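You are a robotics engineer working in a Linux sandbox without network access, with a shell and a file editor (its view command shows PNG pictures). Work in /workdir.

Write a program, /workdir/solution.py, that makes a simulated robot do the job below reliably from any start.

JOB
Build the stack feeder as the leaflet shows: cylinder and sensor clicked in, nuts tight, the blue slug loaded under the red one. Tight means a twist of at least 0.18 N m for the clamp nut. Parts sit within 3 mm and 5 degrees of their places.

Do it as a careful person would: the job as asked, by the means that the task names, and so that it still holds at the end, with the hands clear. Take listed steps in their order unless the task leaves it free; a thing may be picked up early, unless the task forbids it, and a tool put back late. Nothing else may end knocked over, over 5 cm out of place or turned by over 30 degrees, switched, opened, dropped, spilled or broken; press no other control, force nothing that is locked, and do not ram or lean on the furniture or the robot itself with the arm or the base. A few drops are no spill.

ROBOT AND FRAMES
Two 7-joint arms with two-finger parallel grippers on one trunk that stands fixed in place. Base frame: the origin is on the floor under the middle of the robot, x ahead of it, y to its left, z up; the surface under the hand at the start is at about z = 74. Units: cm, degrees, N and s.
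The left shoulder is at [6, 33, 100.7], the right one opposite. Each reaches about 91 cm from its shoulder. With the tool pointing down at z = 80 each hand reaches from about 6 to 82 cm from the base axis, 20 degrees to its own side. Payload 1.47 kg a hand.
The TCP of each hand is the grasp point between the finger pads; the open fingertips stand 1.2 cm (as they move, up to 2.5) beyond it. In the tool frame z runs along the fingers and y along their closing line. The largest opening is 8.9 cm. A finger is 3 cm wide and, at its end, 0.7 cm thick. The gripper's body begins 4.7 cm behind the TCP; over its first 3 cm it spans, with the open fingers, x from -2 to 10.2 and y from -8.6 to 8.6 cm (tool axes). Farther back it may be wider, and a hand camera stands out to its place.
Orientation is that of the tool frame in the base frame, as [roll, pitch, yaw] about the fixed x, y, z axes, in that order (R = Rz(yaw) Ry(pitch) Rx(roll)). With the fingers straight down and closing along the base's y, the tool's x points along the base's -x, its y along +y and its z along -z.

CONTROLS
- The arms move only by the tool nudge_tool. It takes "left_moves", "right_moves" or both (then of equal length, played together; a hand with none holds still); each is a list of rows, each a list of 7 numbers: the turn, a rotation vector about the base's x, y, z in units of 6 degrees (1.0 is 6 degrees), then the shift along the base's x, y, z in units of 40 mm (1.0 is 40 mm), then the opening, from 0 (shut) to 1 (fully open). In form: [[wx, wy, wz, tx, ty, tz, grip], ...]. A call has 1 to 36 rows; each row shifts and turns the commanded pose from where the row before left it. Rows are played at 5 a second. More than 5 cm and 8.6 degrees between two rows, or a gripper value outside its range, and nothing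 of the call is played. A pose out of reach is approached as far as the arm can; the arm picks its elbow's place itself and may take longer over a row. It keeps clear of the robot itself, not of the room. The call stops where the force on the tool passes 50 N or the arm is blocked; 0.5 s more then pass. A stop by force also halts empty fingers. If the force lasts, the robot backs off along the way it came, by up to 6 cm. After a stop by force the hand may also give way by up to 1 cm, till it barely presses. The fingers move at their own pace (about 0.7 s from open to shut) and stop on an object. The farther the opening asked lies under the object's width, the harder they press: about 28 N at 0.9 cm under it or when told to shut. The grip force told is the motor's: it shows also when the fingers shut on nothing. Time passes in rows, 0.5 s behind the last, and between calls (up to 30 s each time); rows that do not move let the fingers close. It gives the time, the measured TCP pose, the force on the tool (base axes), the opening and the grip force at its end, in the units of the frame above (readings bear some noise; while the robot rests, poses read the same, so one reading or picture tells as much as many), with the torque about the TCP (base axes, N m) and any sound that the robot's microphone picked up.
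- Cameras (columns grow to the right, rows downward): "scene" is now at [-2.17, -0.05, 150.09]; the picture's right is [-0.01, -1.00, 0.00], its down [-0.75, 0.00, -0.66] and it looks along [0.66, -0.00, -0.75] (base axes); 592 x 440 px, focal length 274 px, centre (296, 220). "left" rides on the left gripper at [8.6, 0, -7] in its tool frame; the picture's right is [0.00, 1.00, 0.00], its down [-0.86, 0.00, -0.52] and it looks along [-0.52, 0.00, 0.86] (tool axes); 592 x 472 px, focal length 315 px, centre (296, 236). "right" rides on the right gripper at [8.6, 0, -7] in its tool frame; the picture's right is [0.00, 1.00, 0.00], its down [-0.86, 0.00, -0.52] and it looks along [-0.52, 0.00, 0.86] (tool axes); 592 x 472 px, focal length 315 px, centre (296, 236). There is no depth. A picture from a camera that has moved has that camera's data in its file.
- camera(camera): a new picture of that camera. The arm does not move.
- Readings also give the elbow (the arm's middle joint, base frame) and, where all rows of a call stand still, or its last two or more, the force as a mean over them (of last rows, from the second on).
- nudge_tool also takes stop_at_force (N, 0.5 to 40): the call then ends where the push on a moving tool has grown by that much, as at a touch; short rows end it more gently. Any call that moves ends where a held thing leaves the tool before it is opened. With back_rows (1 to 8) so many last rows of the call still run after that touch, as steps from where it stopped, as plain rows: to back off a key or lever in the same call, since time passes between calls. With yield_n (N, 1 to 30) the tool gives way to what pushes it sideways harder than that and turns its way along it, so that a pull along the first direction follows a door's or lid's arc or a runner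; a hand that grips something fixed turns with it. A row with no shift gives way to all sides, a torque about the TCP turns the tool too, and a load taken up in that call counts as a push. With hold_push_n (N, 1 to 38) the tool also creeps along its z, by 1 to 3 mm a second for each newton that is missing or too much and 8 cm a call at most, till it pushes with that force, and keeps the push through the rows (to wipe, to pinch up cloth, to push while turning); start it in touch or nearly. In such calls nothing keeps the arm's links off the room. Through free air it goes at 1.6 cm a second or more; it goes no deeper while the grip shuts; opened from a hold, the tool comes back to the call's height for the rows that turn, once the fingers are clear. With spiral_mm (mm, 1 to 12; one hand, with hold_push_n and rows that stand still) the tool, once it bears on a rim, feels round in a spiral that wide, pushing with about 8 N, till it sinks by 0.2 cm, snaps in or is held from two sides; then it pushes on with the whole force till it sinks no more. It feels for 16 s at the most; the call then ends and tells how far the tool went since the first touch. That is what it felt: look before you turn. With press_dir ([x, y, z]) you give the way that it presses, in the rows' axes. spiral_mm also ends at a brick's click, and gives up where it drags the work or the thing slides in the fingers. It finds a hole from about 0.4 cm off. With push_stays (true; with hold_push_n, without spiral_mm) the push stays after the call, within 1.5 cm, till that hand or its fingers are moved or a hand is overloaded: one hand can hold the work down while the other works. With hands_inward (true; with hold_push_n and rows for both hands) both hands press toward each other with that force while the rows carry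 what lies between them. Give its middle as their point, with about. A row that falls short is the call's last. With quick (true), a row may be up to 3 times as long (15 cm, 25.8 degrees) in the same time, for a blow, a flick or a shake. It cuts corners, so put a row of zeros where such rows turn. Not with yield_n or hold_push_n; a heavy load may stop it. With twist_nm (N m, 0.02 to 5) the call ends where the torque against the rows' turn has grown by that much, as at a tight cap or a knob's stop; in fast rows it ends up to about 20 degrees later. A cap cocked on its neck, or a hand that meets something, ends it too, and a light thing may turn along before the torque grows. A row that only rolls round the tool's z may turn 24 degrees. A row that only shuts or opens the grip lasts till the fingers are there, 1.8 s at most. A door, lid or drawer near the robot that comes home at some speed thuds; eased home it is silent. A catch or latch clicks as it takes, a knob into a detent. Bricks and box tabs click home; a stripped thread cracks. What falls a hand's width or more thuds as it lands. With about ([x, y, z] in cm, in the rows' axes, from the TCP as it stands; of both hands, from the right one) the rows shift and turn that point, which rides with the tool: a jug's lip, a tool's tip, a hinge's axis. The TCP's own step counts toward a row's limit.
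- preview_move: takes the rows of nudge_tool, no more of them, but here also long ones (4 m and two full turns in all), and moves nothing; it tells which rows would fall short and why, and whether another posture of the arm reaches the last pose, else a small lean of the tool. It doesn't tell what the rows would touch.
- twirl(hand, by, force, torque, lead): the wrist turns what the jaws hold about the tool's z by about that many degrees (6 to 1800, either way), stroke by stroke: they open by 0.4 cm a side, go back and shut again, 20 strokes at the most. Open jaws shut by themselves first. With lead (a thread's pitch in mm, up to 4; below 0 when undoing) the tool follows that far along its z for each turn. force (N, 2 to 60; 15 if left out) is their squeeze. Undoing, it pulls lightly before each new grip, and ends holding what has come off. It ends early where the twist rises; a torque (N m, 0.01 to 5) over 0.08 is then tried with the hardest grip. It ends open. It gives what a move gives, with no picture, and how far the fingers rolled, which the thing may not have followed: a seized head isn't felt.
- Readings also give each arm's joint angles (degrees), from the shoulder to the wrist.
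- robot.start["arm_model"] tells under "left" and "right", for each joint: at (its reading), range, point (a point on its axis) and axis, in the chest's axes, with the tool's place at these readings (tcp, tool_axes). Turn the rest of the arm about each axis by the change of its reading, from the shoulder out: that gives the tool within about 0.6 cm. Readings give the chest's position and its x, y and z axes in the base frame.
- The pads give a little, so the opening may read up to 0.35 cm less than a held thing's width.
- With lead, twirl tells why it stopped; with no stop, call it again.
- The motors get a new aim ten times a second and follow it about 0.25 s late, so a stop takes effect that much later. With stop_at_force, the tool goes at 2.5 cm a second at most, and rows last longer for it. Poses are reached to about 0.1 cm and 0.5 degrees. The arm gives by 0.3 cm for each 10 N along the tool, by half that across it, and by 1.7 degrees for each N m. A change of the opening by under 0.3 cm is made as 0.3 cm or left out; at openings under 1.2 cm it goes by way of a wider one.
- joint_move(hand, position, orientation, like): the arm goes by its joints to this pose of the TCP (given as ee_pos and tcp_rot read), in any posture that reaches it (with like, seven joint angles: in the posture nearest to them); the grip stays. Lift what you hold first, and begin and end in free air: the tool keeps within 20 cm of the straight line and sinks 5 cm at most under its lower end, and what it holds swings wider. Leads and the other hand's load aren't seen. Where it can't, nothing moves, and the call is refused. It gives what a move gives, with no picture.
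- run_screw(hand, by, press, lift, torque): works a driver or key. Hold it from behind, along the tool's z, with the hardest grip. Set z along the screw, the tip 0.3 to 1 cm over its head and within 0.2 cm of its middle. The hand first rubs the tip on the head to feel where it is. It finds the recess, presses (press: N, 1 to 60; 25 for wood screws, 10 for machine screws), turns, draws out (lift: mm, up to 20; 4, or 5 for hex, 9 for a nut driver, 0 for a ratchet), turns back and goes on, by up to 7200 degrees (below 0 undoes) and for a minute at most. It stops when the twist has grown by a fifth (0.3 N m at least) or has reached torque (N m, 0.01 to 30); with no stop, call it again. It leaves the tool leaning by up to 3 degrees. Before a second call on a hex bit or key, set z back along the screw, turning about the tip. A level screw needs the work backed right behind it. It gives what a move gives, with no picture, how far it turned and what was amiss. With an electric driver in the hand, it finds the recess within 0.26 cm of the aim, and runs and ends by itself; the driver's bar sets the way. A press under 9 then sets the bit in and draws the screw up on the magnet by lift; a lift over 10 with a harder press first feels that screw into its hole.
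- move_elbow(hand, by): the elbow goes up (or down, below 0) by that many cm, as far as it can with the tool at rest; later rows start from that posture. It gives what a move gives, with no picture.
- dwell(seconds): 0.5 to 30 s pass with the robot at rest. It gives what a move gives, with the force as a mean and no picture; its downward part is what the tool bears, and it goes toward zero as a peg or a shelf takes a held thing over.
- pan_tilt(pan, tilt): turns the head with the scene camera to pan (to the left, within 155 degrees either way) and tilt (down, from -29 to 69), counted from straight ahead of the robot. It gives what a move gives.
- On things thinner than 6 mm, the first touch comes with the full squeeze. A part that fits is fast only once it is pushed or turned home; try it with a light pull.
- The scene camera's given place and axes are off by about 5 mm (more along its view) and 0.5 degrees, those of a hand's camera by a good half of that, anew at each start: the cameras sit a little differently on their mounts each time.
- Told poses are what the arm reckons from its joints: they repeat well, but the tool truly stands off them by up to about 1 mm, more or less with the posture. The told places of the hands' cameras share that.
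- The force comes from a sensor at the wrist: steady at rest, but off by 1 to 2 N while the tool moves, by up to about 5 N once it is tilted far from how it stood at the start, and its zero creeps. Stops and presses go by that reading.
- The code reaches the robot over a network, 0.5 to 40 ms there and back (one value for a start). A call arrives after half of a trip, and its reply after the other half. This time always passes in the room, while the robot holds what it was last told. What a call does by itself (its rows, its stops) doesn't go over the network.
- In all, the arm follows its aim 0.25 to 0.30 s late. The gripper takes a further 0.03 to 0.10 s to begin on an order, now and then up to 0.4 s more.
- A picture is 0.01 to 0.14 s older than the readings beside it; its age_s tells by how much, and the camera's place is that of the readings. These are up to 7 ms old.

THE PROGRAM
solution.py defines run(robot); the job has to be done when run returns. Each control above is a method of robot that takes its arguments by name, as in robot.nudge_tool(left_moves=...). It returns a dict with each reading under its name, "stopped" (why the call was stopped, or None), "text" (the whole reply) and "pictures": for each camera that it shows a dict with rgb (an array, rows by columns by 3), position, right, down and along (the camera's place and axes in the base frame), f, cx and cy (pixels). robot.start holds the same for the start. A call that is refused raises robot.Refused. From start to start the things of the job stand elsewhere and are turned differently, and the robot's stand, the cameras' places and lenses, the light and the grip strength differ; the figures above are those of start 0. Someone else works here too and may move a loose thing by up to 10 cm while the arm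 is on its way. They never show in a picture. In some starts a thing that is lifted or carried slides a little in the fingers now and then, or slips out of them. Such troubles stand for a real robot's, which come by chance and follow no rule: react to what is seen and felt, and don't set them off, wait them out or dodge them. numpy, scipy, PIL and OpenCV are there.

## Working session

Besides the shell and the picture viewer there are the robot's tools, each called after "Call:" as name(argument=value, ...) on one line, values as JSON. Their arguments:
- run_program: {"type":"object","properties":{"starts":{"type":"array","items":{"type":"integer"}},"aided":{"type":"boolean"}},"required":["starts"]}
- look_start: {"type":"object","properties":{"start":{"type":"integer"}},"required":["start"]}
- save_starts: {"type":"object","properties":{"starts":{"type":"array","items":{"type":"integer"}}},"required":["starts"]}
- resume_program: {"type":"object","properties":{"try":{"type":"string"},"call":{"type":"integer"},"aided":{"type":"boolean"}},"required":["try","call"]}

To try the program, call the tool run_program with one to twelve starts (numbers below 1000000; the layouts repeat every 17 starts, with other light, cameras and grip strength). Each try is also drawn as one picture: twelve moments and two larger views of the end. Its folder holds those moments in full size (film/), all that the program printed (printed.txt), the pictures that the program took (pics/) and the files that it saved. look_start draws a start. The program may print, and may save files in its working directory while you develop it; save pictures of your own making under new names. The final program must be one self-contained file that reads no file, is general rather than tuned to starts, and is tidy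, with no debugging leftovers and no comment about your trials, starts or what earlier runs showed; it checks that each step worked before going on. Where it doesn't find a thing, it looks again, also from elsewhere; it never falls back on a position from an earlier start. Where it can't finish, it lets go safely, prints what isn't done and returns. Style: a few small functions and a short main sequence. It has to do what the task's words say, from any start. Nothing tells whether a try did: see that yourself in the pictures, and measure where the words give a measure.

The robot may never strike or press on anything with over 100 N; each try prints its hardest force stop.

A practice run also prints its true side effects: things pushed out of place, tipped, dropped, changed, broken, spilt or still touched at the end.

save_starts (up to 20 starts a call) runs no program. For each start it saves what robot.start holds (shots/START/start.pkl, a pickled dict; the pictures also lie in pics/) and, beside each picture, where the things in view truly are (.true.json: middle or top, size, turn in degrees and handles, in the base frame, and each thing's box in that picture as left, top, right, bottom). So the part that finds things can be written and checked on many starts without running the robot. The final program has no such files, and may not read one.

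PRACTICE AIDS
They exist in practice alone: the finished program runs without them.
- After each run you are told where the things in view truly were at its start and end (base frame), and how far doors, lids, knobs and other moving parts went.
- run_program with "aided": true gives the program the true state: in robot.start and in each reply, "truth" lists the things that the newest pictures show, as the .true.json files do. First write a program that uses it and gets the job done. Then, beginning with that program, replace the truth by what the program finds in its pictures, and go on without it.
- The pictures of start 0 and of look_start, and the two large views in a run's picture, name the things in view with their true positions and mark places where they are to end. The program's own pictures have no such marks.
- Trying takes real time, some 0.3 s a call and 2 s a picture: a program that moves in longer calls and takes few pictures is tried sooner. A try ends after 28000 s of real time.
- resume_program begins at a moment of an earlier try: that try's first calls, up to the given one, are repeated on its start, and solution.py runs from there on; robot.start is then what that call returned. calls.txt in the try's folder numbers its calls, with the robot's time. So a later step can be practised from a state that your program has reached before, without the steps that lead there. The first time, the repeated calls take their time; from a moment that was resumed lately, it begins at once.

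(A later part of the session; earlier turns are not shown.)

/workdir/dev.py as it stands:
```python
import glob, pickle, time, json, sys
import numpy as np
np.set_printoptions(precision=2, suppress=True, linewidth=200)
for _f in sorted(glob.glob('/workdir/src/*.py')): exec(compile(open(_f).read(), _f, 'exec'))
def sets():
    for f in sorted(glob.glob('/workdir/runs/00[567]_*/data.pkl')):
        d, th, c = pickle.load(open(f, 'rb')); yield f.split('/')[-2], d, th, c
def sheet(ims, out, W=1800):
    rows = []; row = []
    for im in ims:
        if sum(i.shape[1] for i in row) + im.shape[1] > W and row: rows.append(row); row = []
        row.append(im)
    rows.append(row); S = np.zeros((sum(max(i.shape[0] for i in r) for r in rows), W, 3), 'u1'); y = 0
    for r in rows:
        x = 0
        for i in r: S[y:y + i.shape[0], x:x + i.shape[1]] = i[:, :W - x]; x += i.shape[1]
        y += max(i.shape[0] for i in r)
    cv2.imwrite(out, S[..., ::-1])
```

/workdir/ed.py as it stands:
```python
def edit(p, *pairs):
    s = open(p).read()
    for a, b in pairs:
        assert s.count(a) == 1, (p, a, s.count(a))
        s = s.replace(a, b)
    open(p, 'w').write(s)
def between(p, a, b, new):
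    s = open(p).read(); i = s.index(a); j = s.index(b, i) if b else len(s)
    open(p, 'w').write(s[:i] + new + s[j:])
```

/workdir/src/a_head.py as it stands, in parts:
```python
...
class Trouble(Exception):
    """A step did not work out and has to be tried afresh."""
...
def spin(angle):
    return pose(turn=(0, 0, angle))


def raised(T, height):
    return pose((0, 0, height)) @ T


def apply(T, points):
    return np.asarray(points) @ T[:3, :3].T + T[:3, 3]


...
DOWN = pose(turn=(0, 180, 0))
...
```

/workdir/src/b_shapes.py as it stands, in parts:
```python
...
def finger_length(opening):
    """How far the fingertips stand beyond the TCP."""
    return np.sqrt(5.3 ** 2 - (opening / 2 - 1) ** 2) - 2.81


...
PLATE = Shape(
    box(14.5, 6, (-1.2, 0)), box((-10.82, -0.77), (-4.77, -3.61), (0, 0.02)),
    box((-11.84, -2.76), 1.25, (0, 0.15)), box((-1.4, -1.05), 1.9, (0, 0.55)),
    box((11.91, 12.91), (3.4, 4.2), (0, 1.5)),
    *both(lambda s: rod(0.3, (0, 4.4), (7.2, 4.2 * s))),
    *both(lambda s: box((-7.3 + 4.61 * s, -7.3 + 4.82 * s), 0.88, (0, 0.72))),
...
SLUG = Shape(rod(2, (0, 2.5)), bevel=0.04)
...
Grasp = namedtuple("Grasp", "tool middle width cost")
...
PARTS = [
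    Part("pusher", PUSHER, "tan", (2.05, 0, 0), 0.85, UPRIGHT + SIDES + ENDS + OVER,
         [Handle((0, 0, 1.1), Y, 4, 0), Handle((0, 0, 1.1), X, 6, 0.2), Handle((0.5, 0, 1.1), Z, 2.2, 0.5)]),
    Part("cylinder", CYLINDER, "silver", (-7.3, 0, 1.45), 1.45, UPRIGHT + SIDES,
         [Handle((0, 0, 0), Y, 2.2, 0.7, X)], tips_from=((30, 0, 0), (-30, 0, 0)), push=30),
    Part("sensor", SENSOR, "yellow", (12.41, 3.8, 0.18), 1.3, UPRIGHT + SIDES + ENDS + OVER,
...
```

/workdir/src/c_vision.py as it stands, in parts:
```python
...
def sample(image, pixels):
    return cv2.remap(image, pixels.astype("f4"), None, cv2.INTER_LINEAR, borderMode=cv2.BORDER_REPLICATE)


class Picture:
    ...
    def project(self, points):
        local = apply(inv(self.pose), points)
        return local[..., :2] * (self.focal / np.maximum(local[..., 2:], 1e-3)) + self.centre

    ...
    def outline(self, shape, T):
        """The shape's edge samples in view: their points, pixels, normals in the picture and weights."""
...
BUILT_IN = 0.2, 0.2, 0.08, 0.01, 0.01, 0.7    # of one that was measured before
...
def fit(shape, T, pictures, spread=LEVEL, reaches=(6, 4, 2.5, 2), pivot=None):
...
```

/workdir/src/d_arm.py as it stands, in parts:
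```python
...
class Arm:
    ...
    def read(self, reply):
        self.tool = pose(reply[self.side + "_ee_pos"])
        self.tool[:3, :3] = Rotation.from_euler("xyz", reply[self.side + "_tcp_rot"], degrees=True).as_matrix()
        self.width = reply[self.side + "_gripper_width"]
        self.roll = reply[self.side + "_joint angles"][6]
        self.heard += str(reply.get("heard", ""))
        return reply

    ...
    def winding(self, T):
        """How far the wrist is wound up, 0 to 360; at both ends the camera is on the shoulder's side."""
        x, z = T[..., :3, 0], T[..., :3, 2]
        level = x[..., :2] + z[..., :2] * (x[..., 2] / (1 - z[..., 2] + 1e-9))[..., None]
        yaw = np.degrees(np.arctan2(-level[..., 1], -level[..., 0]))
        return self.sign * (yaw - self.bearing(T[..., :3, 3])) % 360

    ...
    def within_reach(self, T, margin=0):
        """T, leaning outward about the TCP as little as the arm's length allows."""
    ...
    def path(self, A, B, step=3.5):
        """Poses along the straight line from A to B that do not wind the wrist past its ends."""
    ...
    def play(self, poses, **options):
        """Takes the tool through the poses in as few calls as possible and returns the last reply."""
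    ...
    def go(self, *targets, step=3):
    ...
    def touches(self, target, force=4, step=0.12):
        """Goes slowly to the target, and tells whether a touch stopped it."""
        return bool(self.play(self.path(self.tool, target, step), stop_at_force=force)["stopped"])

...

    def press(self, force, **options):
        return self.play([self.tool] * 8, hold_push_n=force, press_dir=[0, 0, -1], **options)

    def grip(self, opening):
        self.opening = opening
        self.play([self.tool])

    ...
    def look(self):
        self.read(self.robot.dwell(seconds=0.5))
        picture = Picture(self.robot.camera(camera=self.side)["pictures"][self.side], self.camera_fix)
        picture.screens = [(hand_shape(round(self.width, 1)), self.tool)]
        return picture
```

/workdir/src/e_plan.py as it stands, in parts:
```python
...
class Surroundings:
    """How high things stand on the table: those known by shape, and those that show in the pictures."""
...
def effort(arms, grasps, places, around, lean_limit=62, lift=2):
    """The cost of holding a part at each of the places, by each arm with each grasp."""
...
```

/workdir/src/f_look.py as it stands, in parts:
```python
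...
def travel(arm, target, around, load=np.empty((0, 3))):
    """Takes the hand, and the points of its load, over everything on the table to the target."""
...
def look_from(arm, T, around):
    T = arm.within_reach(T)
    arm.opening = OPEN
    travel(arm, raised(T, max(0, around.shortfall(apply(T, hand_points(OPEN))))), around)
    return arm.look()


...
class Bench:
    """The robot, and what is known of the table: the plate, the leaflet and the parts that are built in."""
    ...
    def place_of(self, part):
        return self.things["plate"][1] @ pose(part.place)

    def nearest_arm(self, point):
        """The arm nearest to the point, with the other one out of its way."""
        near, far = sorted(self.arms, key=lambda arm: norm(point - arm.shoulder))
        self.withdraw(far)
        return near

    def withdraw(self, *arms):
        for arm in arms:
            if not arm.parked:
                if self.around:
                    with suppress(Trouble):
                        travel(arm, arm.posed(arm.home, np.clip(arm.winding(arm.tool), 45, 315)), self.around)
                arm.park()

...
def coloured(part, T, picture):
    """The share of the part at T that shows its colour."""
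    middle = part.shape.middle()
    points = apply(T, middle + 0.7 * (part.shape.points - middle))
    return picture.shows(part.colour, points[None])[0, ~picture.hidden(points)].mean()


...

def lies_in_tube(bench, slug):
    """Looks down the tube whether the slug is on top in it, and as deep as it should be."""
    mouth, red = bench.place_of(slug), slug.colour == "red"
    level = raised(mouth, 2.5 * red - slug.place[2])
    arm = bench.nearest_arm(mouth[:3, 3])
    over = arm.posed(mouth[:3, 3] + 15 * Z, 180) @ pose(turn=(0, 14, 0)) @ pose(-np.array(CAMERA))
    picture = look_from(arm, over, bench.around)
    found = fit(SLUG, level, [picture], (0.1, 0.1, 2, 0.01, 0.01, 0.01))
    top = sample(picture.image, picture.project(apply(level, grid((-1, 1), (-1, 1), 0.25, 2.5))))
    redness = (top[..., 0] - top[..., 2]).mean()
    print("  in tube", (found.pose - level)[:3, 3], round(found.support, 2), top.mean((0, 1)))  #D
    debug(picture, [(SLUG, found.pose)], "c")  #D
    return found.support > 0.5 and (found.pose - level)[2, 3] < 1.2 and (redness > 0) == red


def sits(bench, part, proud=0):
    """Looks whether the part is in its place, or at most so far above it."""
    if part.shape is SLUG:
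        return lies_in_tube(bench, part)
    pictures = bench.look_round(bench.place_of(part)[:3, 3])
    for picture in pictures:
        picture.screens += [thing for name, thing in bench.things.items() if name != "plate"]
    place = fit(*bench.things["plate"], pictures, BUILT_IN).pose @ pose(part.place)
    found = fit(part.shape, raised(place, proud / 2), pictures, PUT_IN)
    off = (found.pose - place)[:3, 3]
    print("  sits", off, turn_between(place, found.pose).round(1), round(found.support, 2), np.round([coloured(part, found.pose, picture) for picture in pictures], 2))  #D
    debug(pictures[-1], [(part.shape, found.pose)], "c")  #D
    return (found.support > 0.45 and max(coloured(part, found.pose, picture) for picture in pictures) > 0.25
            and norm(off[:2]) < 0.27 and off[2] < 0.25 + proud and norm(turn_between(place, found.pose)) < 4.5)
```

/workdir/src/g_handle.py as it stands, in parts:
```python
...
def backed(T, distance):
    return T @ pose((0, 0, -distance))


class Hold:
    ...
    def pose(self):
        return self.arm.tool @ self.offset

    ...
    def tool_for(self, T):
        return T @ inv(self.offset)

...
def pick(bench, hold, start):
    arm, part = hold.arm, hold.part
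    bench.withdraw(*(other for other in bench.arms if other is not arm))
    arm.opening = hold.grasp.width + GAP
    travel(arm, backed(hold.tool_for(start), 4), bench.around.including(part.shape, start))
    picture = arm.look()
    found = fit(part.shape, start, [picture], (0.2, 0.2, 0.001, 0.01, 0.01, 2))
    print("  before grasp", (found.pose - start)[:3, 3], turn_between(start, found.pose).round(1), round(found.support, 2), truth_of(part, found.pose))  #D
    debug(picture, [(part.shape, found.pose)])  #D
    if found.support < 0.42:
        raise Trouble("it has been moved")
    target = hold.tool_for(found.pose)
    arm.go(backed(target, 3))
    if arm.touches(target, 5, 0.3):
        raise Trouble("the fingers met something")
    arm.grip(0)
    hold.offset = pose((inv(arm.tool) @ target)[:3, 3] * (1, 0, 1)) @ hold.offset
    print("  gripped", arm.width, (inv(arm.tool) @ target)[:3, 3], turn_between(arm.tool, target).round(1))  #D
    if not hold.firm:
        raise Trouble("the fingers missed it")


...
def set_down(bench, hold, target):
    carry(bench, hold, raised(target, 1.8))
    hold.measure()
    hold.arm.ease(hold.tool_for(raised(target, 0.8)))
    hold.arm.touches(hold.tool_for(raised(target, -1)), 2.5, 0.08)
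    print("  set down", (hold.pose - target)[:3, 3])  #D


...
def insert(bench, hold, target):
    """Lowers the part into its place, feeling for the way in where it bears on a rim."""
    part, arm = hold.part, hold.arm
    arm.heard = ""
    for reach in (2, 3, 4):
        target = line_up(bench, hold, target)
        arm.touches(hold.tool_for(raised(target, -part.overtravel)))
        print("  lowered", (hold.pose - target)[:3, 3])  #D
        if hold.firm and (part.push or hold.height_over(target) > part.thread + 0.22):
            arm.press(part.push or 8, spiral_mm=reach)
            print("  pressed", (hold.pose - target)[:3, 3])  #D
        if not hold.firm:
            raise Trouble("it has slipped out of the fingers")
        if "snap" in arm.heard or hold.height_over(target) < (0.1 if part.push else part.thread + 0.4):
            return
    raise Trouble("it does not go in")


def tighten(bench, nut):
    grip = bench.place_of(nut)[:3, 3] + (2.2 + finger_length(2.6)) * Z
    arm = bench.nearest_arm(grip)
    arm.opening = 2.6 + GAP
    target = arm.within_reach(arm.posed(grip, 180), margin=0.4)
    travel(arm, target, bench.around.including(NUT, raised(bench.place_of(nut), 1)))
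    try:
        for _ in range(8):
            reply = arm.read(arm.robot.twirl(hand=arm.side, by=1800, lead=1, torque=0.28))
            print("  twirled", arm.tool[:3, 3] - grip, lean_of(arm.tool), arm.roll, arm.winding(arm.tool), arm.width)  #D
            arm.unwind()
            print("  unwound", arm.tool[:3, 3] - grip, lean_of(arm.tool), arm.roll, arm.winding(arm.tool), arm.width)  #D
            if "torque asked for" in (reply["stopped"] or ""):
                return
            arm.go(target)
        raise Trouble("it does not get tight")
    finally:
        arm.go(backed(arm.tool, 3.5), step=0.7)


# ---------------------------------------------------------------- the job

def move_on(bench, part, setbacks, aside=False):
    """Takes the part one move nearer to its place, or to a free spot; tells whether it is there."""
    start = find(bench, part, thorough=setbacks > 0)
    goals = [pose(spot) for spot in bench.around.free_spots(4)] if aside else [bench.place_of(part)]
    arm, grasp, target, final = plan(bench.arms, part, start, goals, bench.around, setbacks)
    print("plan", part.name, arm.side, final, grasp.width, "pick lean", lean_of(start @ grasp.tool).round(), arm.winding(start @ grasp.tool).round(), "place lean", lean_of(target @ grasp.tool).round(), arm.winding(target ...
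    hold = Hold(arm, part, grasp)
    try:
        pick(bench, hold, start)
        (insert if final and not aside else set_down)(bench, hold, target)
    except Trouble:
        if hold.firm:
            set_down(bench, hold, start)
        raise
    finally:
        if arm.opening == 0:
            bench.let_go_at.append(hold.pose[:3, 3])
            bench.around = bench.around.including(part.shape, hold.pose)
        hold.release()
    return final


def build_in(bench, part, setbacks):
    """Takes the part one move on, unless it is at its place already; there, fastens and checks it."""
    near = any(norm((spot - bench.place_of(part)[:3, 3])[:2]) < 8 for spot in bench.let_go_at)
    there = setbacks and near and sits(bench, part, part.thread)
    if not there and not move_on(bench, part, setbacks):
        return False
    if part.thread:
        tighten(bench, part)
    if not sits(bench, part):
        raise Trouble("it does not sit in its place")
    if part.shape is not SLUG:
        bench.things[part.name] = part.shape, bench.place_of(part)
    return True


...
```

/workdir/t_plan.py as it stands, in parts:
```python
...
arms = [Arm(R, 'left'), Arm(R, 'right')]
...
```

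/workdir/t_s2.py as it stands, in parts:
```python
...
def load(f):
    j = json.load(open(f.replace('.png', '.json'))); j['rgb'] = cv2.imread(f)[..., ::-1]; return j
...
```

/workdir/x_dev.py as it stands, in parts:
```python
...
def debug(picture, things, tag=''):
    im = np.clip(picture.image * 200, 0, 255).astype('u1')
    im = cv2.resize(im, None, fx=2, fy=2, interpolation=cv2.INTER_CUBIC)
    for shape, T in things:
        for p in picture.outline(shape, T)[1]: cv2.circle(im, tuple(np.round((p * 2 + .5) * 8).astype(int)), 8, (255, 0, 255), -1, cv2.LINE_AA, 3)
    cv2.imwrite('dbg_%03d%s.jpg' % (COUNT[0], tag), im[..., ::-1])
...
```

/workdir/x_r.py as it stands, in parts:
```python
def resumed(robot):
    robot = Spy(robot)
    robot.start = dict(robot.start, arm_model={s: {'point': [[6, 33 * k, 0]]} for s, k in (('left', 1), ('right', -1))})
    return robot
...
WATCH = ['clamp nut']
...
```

```bash
cd /workdir && grep -h calibrated runs/020_start53/printed.txt; cat > /tmp/e.py <<'EOF'
import sys; sys.path.insert(0, '/workdir')
from ed import *
edit('src/d_arm.py',
 ("""    def press(self, force, **options):
        return self.play([self.tool] * 8, hold_push_n=force, press_dir=[0, 0, -1], **options)
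""", """    def lower(self, target, force=4, step=0.12):
        \"\"\"Goes down until the load bears, and returns there, as the hand gives way after a touch.\"\"\"
        if self.touches(target, force, step):
            bearing = self.tool
            self.rest()
            self.play([bearing])

    def press(self, force, poses=None, **options):
        self.play(poses or [self.tool] * 8, hold_push_n=force, press_dir=[0, 0, -1], **options)

    def rest(self):
        self.read(self.robot.dwell(seconds=0.5))
"""),
 ("""        self.read(self.robot.dwell(seconds=0.5))
        picture =""", """        self.rest()
        picture ="""))
edit('src/g_handle.py',
 ("hold.arm.touches(hold.tool_for(raised(target, -1)), 2.5, 0.08)", "hold.arm.lower(hold.tool_for(raised(target, -1)), 2.5, 0.08)"),
 ("arm.touches(hold.tool_for(raised(target, -part.overtravel)))", "arm.lower(hold.tool_for(raised(target, -part.overtravel)))"),
 ("""def tighten(bench, nut):
""", """def start_thread(hold):
    \"\"\"Turns the nut so far that it cannot fall off its stud.\"\"\"
    arm, axis = hold.arm, pose(hold.pose[:3, 3])
    arm.press(4, [arm.within_reach(axis @ spin(-angle) @ inv(axis) @ arm.tool) for angle in range(0, 40, 5)])


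def tighten(bench, nut):
"""),
 ("""            if "torque asked for" in (reply["stopped"] or ""):
                return
""", """            if "torque asked for" in (reply["stopped"] or ""):
                return
            if "hold nothing" in (reply["stopped"] or ""):
                break
"""),
 ("""        (insert if final and not aside else set_down)(bench, hold, target)
""", """        (insert if final and not aside else set_down)(bench, hold, target)
        if final and part.thread:
            start_thread(hold)
"""),
 ("""# ---------------------------------------------------------------- the job
""", """def centre_slug(bench):
    \"\"\"Pushes the lower slug back under the tube with the fingertips if it has bounced toward the outlet.\"\"\"
    plate = bench.things["plate"][1]
    aim = 0.05
    for pushes in range(4):
        offset = slug_offset(bench)
        if offset is None or offset < 0.17:
            return
        aim -= 0.7 * min(offset, 0.3) * (pushes > 0)
        fingers = [Grasp(backed(pose((9.7 + aim, 0, 0.75), (0, 225, 0)) @ spin(side), finger_length(0)), None, 0, 0)
                   for side in (90, -90)]
        choice = effort(bench.arms, fingers, [plate], bench.around)[0].argmin()
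        print("  pushing", offset, aim, effort(bench.arms, fingers, [plate], bench.around))  #D
        arm, pushed = bench.arms[choice // 2], plate @ fingers[choice % 2].tool
        start = pose(plate[:3, 0] * (offset + 1.2)) @ pushed
        bench.clear_for(arm)
        arm.grip(0)
        travel(arm, start, bench.around)
        arm.touches(pushed)
        print("  pushed", (inv(plate) @ arm.tool - inv(plate) @ pushed)[:3, 3])  #D
        arm.go(pose(plate[:3, 0] * 2.5 + Z) @ pushed, step=0.7)
    raise Trouble("the lower slug does not stay under the tube")


# ---------------------------------------------------------------- the job
"""),
 ("""    bench.withdraw(*(other for other in bench.arms if other is not arm))
""", """    bench.clear_for(arm)
"""),
 ("""    if part.shape is not SLUG:
        bench.things""", """    if part.shape is SLUG:
        centre_slug(bench)
    else:
        bench.things"""))
edit('src/f_look.py',
 ("""        near, far = sorted(self.arms, key=lambda arm: norm(point - arm.shoulder))
        self.withdraw(far)
        return near
""", """        near = min(self.arms, key=lambda arm: norm(point - arm.shoulder))
        self.clear_for(near)
        return near

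    def clear_for(self, arm):
        self.withdraw(*(other for other in self.arms if other is not arm))
"""),
 ("""def lies_in_tube(bench, slug):
""", """def slug_offset(bench):
    \"\"\"Looks in at the outlet: how far the blue slug stands out of its place toward it; None if it is not there.\"\"\"
    blue, arm = PARTS[-2], bench.arms[1]
    bench.clear_for(arm)
    picture = look_from(arm, bench.things["plate"][1] @ pose((17, 0, 8)) @ spin(180) @ DOWN, bench.around)
    assembly = [thing for name, thing in bench.things.items() if name != "plate"]
    picture.screens += assembly
    place = fit(*bench.things["plate"], [picture], BUILT_IN).pose @ pose((*blue.place[:2], 0))
    fits = [fit(SLUG, place @ pose(X * out), [picture], (0.3, 0.1, 0.001, 0.01, 0.01, 0.01), (3, 2, 2), place)
            for out in np.arange(0, 7, 0.25)]
    fits = [one for one in fits if coloured(blue, one.pose, picture) > 0.5]
    print("  outlet", [((inv(place) @ one.pose)[:2, 3], round(one.support, 2), round(one.score, 1)) for one in sorted(fits, key=lambda f: -f.score)[:3]])  #D
    found = max(fits, key=lambda one: one.score, default=None)
    debug(picture, [(SLUG, found.pose if found else place)], "o")  #D
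    return (inv(place) @ found.pose)[0, 3] if found and found.support > 0.5 else None


def lies_in_tube(bench, slug):
"""))
EOF
python /tmp/e.py; python - <<'EOF'
import sys; sys.path.insert(0, '/workdir')
from ed import *
between('/workdir/x_r.py', 'def run(robot):', None, '''def bench_from(robot, left, right, plate, built):
    bench = Bench(robot)
    for arm, (s, t) in zip(bench.arms, (left, right)):
        arm.camera_fix = pose(s, t); arm.parked = norm(arm.tool[:3, 3] - arm.home) < 1
    bench.things = {'plate': (PLATE, plate)}
    for part in PARTS[:built]: bench.things[part.name] = part.shape, bench.place_of(part)
    scene = Picture(robot.camera(camera='scene')['pictures']['scene'])
    bench.around = Surroundings(bench.known, [scene])
    return bench
def run(robot):
    robot = resumed(robot)
    bench = bench_from(robot, FIXL, FIXR, PLATE_AT, 7)
    arm = bench.arms[1]
    out = {}
    for x, z, lean in ((17, 8, 0), (17, 6, 20), (14, 6, 20), (15, 5, 30)):
        p = look_from(arm, bench.things["plate"][1] @ pose((x, 0, z), (0, lean, 0)) @ spin(180) @ DOWN, bench.around)
        print(x, z, lean, (inv(bench.things['plate'][1]) @ arm.tool)[:3, 3], arm.winding(arm.tool))
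        debug(p, [])
    print(slug_offset(bench))
''')
EOF
```

```text
calibrated left [0.12 0.15 0.26] [-0.03  0.02 -0.04] [59.43  0.16 75.2 ] 0.85
calibrated right [ 0.42 -0.23 -0.18] [-0.03 -0.2   0.86] [59.43  0.19 75.2 ] 0.87
```

```bash
cd /workdir && cat > x_c.py <<'EOF'
FIXL, FIXR = ((0.12, 0.15, 0.26), (-0.03, 0.02, -0.04)), ((0.42, -0.23, -0.18), (-0.03, -0.2, 0.86))
PLATE_AT = pose((59.42, 0.18, 75.2)) @ spin(-90)
EOF
cat src/*.py x_dev.py x_c.py x_r.py > solution.py
```

```text
(no output)
```

Call:
resume_program(try="020_start53", call=438, aided=true)

```text
start 53: the program ran to its end; ended at 1114 s after 19 calls; force stops 0; side effects: none; picture: runs/025_start53/film.png
truly, at the start (base frame, cm): feed pusher middle [50.8, 35.0, 75.1], turned -2.0 degrees; tube bridge middle [69.1, -34.2, 76.3], turned -89.0 degrees; stack tube middle [49.7, -22.4, 79.0], turned -177.0 degrees; test slug middle [47.1, 0.9, 75.2], turned -62.0 degrees; test slug middle [41.5, -23.3, 75.2], turned 24.0 degrees; feed cylinder middle [45.9, 14.3, 75.3], turned 44.0 degrees; light sensor middle [37.5, 24.0, 74.8], turned -176.0 degrees; clamp nut middle [39.6, -6.5, 75.5], turned 35.0 degrees; clamp nut middle [73.1, -16.8, 75.5], turned 35.0 degrees
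truly, at the end (base frame, cm): feed pusher middle [59.6, -1.8, 76.3], turned -90.0 degrees; tube bridge middle [59.5, -7.0, 77.5], turned -90.0 degrees; stack tube middle [59.5, -6.9, 83.7], turned -171.0 degrees; test slug middle [59.5, -7.3, 76.4], turned -80.0 degrees; test slug middle [41.5, -23.3, 75.2], turned 24.0 degrees; feed cylinder middle [59.5, 5.9, 77.2], turned -90.0 degrees; light sensor middle [63.3, -12.2, 77.4], turned -90.0 degrees; clamp nut middle [63.7, -7.0, 80.2], turned 4.0 degrees; clamp nut middle [55.3, -7.0, 80.2], turned 53.0 degrees; leaflet middle [91.3, -0.9, 87.3], turned -87.0 degrees; camera tray middle [56.5, -54.5, 75.7], turned -90.0 degrees
    [2 t=1097.4 nudge_tool ] right joints allow a turn about the tool's z of: [70.0, -320.0]
    [3 t=1101.1 nudge_tool {'stop_at_force': 8}] right joints allow a turn about the tool's z of: [70.0, -320.0]
17 8 0 [17.15 -0.02  8.01] 286.6964661881519
    [6 t=1103.7 nudge_tool ] right joints allow a turn about the tool's z of: [90.0, -310.0]
17 6 20 [17.   -0.04  6.01] 286.7146752801024
    [9 t=1105.9 nudge_tool ] right joints allow a turn about the tool's z of: [90.0, -320.0]
    [10 t=1106.6 nudge_tool {'stop_at_force': 8}] right joints allow a turn about the tool's z of: [90.0, -320.0]
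14 6 20 [14.    0.01  7.36] 289.5865568436212
    [13 t=1109.0 nudge_tool ] right joints allow a turn about the tool's z of: [100.0, -310.0]
    [14 t=1109.7 nudge_tool {'stop_at_force': 8}] right joints allow a turn about the tool's z of: [100.0, -310.0]
15 5 30 [14.92 -0.07  6.97] 288.7548325065585
    [17 t=1112.5 nudge_tool ] right joints allow a turn about the tool's z of: [70.0, -320.0]
  outlet []
None
```

```bash
cd /workdir && python - <<'EOF'
import cv2, numpy as np, glob
fs = sorted(glob.glob('runs/025_start53/dbg_*.jpg')); print(fs)
ims = [cv2.imread(f)[250:900, 300:880] for f in fs]
cv2.imwrite('v/a.png', np.hstack([ims[0], ims[2], ims[3]]))
EOF
```

```text
['runs/025_start53/dbg_005.jpg', 'runs/025_start53/dbg_008.jpg', 'runs/025_start53/dbg_012.jpg', 'runs/025_start53/dbg_016.jpg', 'runs/025_start53/dbg_019o.jpg']
```

View /workdir/v/a.png

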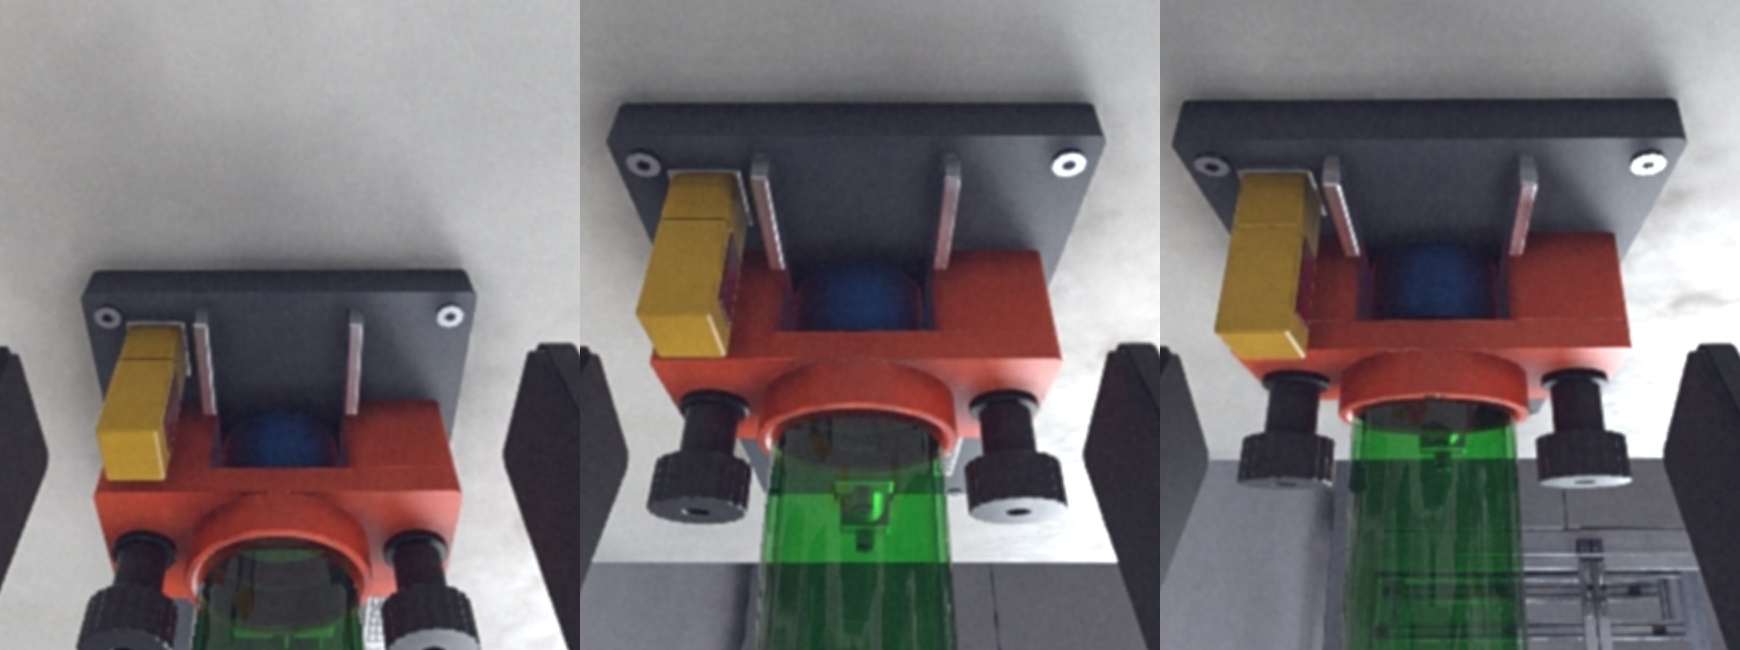

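```bash
cd /workdir && ls runs/025_start53/pics | head -20; cat > t_out.py <<'EOF'
from dev import *
exec(open('x_c.py').read())
ims = []
for f in sorted(glob.glob('runs/025_start53/pics/*_right.png')):
    if '/000' in f: continue
    j = json.load(open(f[:-3] + 'json')); 
    if not ims: print(j)
    shot = dict(j, rgb=cv2.imread(f)[..., ::-1])
    pic = Picture(shot, pose(*FIXR))
    things = [(p.shape, PLATE_AT @ pose(p.place)) for p in PARTS[:7]]
    pic.screens = things
    pl = fit(PLATE, PLATE_AT, [pic], BUILT_IN)
    place = pl.pose @ pose((7.2, 0, 0))
    pic.image = cv2.GaussianBlur(pic.image, (0, 0), 0.8)
    pic.image = 2 * pic.image / (pic.image.sum(2, keepdims=True) + 0.1)
    fits = [fit(SLUG, place @ pose(X * out), [pic], (0.3, 0.1, 0.001, 0.01, 0.01, 0.01), (3, 2, 2), place) for out in np.arange(0, 7, 0.25)]
    print((pl.pose - PLATE_AT)[:3, 3], round(pl.support, 2), [((inv(place) @ one.pose)[:2, 3], round(one.support, 2), round(one.score, 1)) for one in sorted(fits, key=lambda f: -f.score)[:5]])
    T = max(fits, key=lambda f: f.score).pose
    c = pic.project(place[:3, 3]).astype(int); lo = c - (70, 70)
    im = cv2.resize(np.clip(pic.image[lo[1]:lo[1] + 110, lo[0]:lo[0] + 140] * 200, 0, 255).astype('u1'), None, fx=4, fy=4, interpolation=cv2.INTER_CUBIC)
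    for p in pic.outline(SLUG, T)[1]: cv2.circle(im, tuple(np.round(((p - lo + .5) * 4 - .5) * 8).astype(int)), 10, (255, 255, 0), -1, cv2.LINE_AA, 3)
    ims.append(im)
sheet(ims, 'v/a.png', 1700)
EOF
python t_out.py
```

```text
491_right.json
491_right.png
492_scene.json
492_scene.png
496_right.json
496_right.png
499_right.json
499_right.png
503_right.json
503_right.png
507_right.json
507_right.png
510_right.json
510_right.png
{'position': [59.24, -7.0, 102.91], 'right': [0.4368, -0.8996, 0.0045], 'down': [-0.8608, -0.4164, 0.2927], 'along': [-0.2614, -0.1317, -0.9562], 'f': 314.9, 'cx': 296.0, 'cy': 236.0, 'age_s': 0.039}
[ 0.11 -0.02  0.01] 0.89 [(array([0., 0.]), 0.0, -0.5), (array([0.25, 0.  ]), 0.0, -0.5), (array([0.5, 0. ]), 0.0, -0.5), (array([0.75, 0.  ]), 0.0, -0.5), (array([1., 0.]), 0.0, -0.5)]
[0.2  0.02 0.  ] 0.88 [(array([0.3 , 0.04]), np.float64(0.52), np.float64(1.5)), (array([0.31, 0.03]), np.float64(0.52), np.float64(1.5)), (array([0.29, 0.02]), np.float64(0.52), np.float64(1.3)), (array([0.57, 0.04]), np.float64(0.34), np.float64(-2.7)), (array([0.64, 0.04]), np.float64(0.33), np.float64(-3.5))]
[0.16 0.03 0.  ] 0.85 [(array([0.33, 0.05]), np.float64(0.66), np.float64(7.5)), (array([0.36, 0.05]), np.float64(0.65), np.float64(7.3)), (array([0.34, 0.05]), np.float64(0.65), np.float64(7.1)), (array([0.32, 0.05]), np.float64(0.65), np.float64(6.8)), (array([0.61, 0.06]), np.float64(0.36), np.float64(-3.5))]
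[ 0.08  0.03 -0.01] 0.82 [(array([0.3 , 0.04]), np.float64(0.59), np.float64(3.9)), (array([0.29, 0.04]), np.float64(0.57), np.float64(3.6)), (array([0.32, 0.04]), np.float64(0.57), np.float64(3.6)), (array([0.48, 0.05]), np.float64(0.51), np.float64(2.2)), (array([0.62, 0.06]), np.float64(0.38), np.float64(-2.9))]
[0.1  0.05 0.  ] 0.82 [(array([0.32, 0.06]), np.float64(0.66), np.float64(7.6)), (array([0.35, 0.06]), np.float64(0.65), np.float64(7.6)), (array([0.32, 0.05]), np.float64(0.65), np.float64(7.5)), (array([0.3 , 0.05]), np.float64(0.65), np.float64(6.9)), (array([0.56, 0.06]), np.float64(0.4), np.float64(-2.3))]
[ 0.19 -0.01  0.01] 0.89 [(array([0.3 , 0.03]), np.float64(0.56), np.float64(2.5)), (array([0.31, 0.03]), np.float64(0.56), np.float64(2.5)), (array([0.32, 0.03]), np.float64(0.55), np.float64(2.4)), (array([0.59, 0.03]), np.float64(0.4), np.float64(-1.4)), (array([0.68, 0.05]), np.float64(0.34), np.float64(-3.3))]
```

View /workdir/v/a.png

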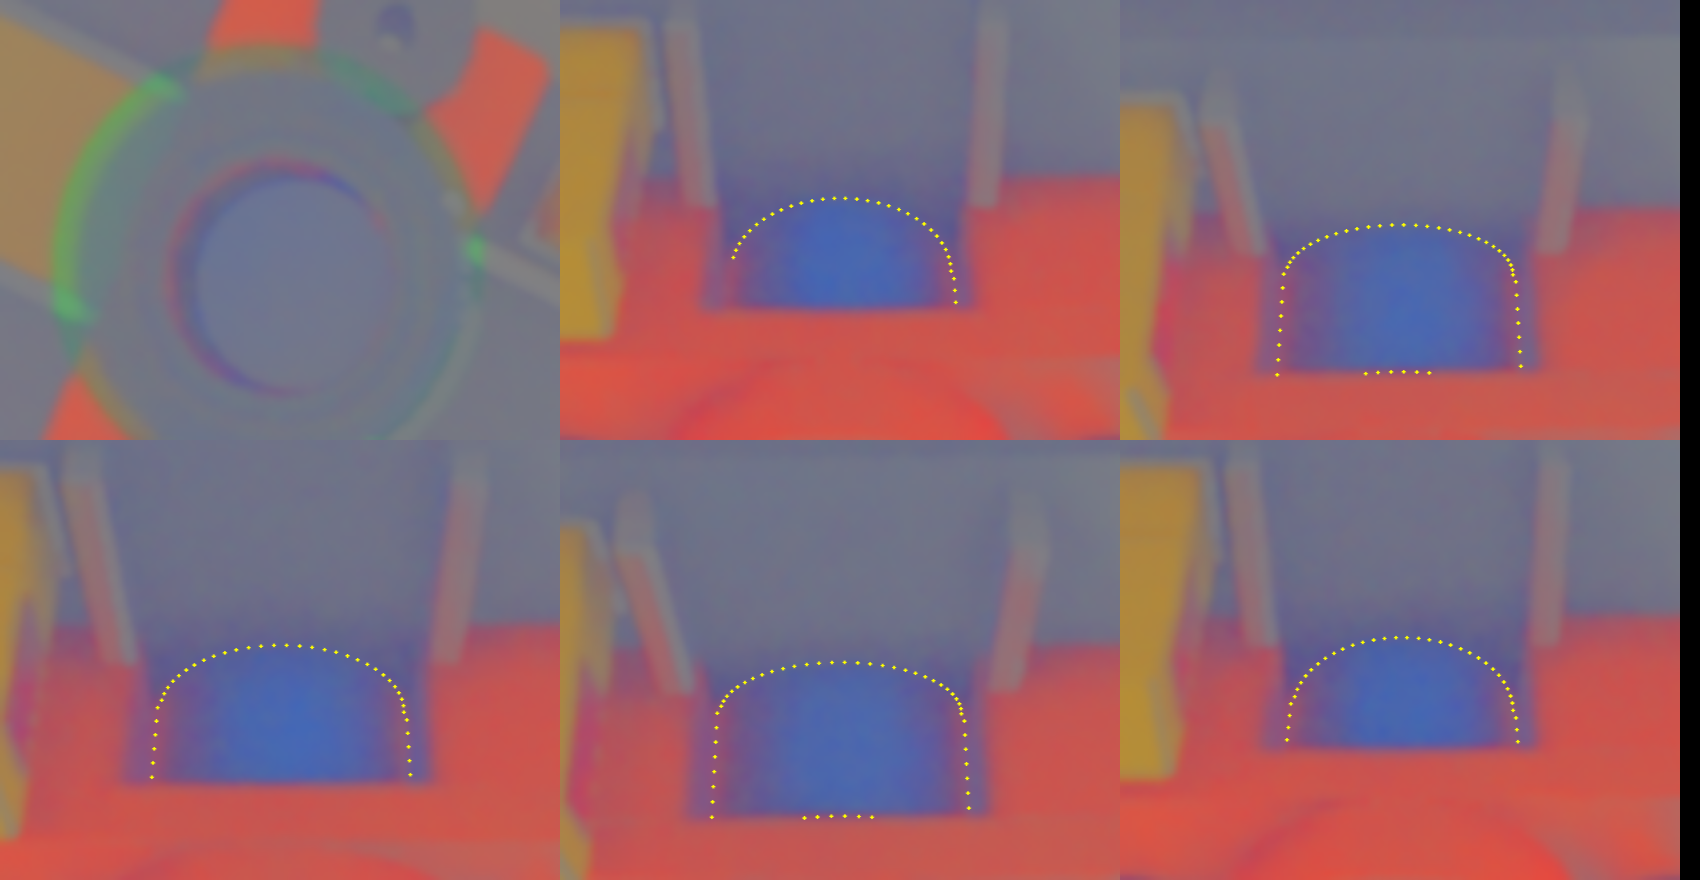

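```bash
cd /workdir && cat > t_out.py <<'EOF'
from dev import *
exec(open('x_c.py').read())
for f in sorted(glob.glob(f'runs/{sys.argv[1]}*/pics/*_right.png'))[1:]:
    j = json.load(open(f[:-3] + 'json')); 
    shot = dict(j, rgb=cv2.imread(f)[..., ::-1])
    pic = Picture(shot, pose(*FIXR))
    pic.screens = [(p.shape, PLATE_AT @ pose(p.place)) for p in PARTS[:7]]
    pl = fit(PLATE, PLATE_AT, [pic], BUILT_IN)
    place = pl.pose @ pose((7.2, 0, 0))
    offsets, angles = np.arange(-0.8, 6, 0.02), np.linspace(-0.4, 0.4, 15)
    rims = 2 * np.c_[np.cos(angles), np.sin(angles), 0 * angles] + offsets[:, None, None] * X
    colours = sample(pic.image, pic.project(apply(place, rims))).mean(1)
    blueness = (colours[:, 2] - colours[:, 0]) / colours.sum(1)
    drop = blueness[:-14] - blueness[14:]
    print(offsets[drop.argmax() + 7].round(2), drop.max().round(3), blueness[::10][:14], colours[20])
EOF
python t_out.py 025
```

```text
0.2 0.087 [0.29 0.27 0.27 0.26 0.24 0.19 0.13 0.11 0.1  0.09 0.08 0.08 0.07 0.07] [0.14 0.19 0.32]
0.18 0.082 [0.25 0.25 0.24 0.23 0.21 0.15 0.11 0.09 0.08 0.07 0.07 0.07 0.07 0.06] [0.15 0.18 0.3 ]
0.16 0.077 [0.26 0.26 0.24 0.24 0.22 0.17 0.13 0.11 0.1  0.09 0.08 0.08 0.08 0.07] [0.14 0.18 0.29]
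0.12 0.078 [0.24 0.24 0.24 0.23 0.21 0.15 0.11 0.1  0.09 0.08 0.08 0.08 0.07 0.07] [0.14 0.17 0.29]
0.22 0.089 [0.29 0.28 0.27 0.26 0.25 0.2  0.14 0.12 0.1  0.09 0.08 0.08 0.07 0.07] [0.14 0.18 0.31]
```

```bash
cd /workdir && cat > /tmp/e.py <<'EOF'
import sys; sys.path.insert(0, '/workdir')
from ed import *
between('src/f_look.py', 'def slug_offset(bench):', 'def lies_in_tube', '''def slug_offset(bench):
    """Looks in at the outlet: by how much the blue slug's foot stands out of its place; None if it is not there."""
    plate = bench.things["plate"][1]
    view = plate @ pose((16, 0, 8)) @ spin(180) @ DOWN
    picture = look_from(bench.nearest_arm(view[:3, 3] - 30 * Y), view, bench.around)
    picture.screens += [thing for name, thing in bench.things.items() if name != "plate"]
    plate = fit(PLATE, plate, [picture], BUILT_IN).pose
    offsets, angles = np.arange(-0.8, 6, 0.02), np.linspace(-0.4, 0.4, 15)
    rims = np.c_[7.2 + 1.96 * np.cos(angles), 1.96 * np.sin(angles), 0.04 + 0 * angles] + offsets[:, None, None] * X
    colours = sample(picture.image, picture.project(apply(plate, rims))).mean(1)
    blueness = (colours[:, 2] - colours[:, 0]) / colours.sum(1)
    drops = blueness[:-14] - blueness[14:]
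    print("  outlet", offsets[drops.argmax() + 7].round(2), drops.max().round(3), blueness[::10][:14])  #D
    debug(picture, [(SLUG, plate @ pose((7.2 + offsets[drops.argmax() + 7], 0, 0)))], "o")  #D
    return offsets[drops.argmax() + 7] if blueness.max() > 0.17 and drops.max() > 0.04 else None


''')
between('x_r.py', "    arm = bench.arms[1]\n", None, '''    WATCH[:] = ['test slug']
    centre_slug(bench)
    shot(bench.arms[1], 's0')
    print(lies_in_tube(bench, PARTS[-2]))
''')
EOF
python /tmp/e.py; cat src/*.py x_dev.py x_c.py x_r.py > solution.py
```

```text
(no output)
```

Call:
resume_program(try="020_start53", call=438, aided=true)

```text
start 53: the program ran to its end; ended at 1185 s after 37 calls; force stops 0; side effects: none; picture: runs/026_start53/film.png
truly, at the start (base frame, cm): feed pusher middle [50.8, 35.0, 75.1], turned -2.0 degrees; tube bridge middle [69.1, -34.2, 76.3], turned -89.0 degrees; stack tube middle [49.7, -22.4, 79.0], turned -177.0 degrees; test slug middle [47.1, 0.9, 75.2], turned -62.0 degrees; test slug middle [41.5, -23.3, 75.2], turned 24.0 degrees; feed cylinder middle [45.9, 14.3, 75.3], turned 44.0 degrees; light sensor middle [37.5, 24.0, 74.8], turned -176.0 degrees; clamp nut middle [39.6, -6.5, 75.5], turned 35.0 degrees; clamp nut middle [73.1, -16.8, 75.5], turned 35.0 degrees
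truly, at the end (base frame, cm): feed pusher middle [59.6, -1.8, 76.3], turned -90.0 degrees; tube bridge middle [59.5, -7.0, 77.5], turned -90.0 degrees; stack tube middle [59.5, -7.0, 83.7], turned -171.0 degrees; test slug middle [59.6, -7.2, 76.4], turned -80.0 degrees; test slug middle [41.5, -23.3, 75.2], turned 24.0 degrees; feed cylinder middle [59.5, 5.9, 77.2], turned -90.0 degrees; light sensor middle [63.3, -12.2, 77.4], turned -90.0 degrees; clamp nut middle [63.7, -7.0, 80.2], turned 4.0 degrees; clamp nut middle [55.3, -7.0, 80.2], turned 53.0 degrees; leaflet middle [91.3, -0.9, 87.3], turned -87.0 degrees
.0]
  outlet 0.36 0.099 [0.28 0.28 0.27 0.27 0.26 0.23 0.16 0.12 0.11 0.09 0.08 0.08 0.08 0.07]
  pushing 0.360000000000001 -0.15999999999999998 [[     inf      inf 10025.53      inf]]
    [15 t=1128.3 nudge_tool ] right joints allow a turn about the tool's z of: [70.0, -320.0]
    [16 t=1132.2 nudge_tool ] right joints allow a turn about the tool's z of: [200.0, -220.0]
    [17 t=1138.8 nudge_tool {'stop_at_force': 8}] right joints allow a turn about the tool's z of: [210.0, -210.0]
    [18 t=1142.1 nudge_tool {'stop_at_force': 4}] right joints allow a turn about the tool's z of: [210.0, -210.0]
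  pushed [ 0.25 -0.01 -0.01]
    [19 t=1143.5 nudge_tool ] right joints allow a turn about the tool's z of: [210.0, -210.0]
    [20 t=1144.2 nudge_tool {'stop_at_force': 8}] right joints allow a turn about the tool's z of: [210.0, -210.0]
    [21 t=1149.1 nudge_tool ] right joints allow a turn about the tool's z of: [70.0, -320.0]
    [22 t=1153.0 nudge_tool {'stop_at_force': 8}] right joints allow a turn about the tool's z of: [70.0, -320.0]
  outlet 0.3 0.099 [0.28 0.28 0.27 0.26 0.25 0.22 0.14 0.11 0.11 0.1  0.09 0.08 0.07 0.07]
  pushing 0.30000000000000093 -0.37 [[     inf      inf 10025.53      inf]]
    [25 t=1155.5 nudge_tool ] right joints allow a turn about the tool's z of: [70.0, -320.0]
    [26 t=1159.6 nudge_tool ] right joints allow a turn about the tool's z of: [200.0, -220.0]
    [27 t=1166.1 nudge_tool {'stop_at_force': 8}] right joints allow a turn about the tool's z of: [210.0, -210.0]
    [28 t=1169.5 nudge_tool {'stop_at_force': 4}] right joints allow a turn about the tool's z of: [210.0, -210.0] | stopped in row 13 (right hand): the force on the tool changed by as much as was asked; the commanded pose now lies on the row's line, as far along as the tool got
  pushed [ 0.35  0.05 -0.15]
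    [29 t=1170.8 nudge_tool ] right joints allow a turn about the tool's z of: [210.0, -210.0]
    [30 t=1175.0 nudge_tool ] right joints allow a turn about the tool's z of: [70.0, -320.0]
    [31 t=1178.3 nudge_tool {'stop_at_force': 8}] right joints allow a turn about the tool's z of: [70.0, -320.0]
  outlet 0.16 0.08 [0.29 0.28 0.26 0.26 0.23 0.17 0.13 0.12 0.11 0.1  0.09 0.08 0.07 0.07]
s0 [ 59.38 -15.74  83.17] [0.1 0.1 0. ] 8.88 [('test slug', [59.6, -7.2, 76.4], 0), ('test slug', [41.5, -23.3, 75.2], 0)]
    [35 t=1183.8 nudge_tool ] right joints allow a turn about the tool's z of: [170.0, -180.0]
  in tube [ 0.09 -0.12 -0.8 ] 0.91 [0.4  0.42 0.51]
True
```

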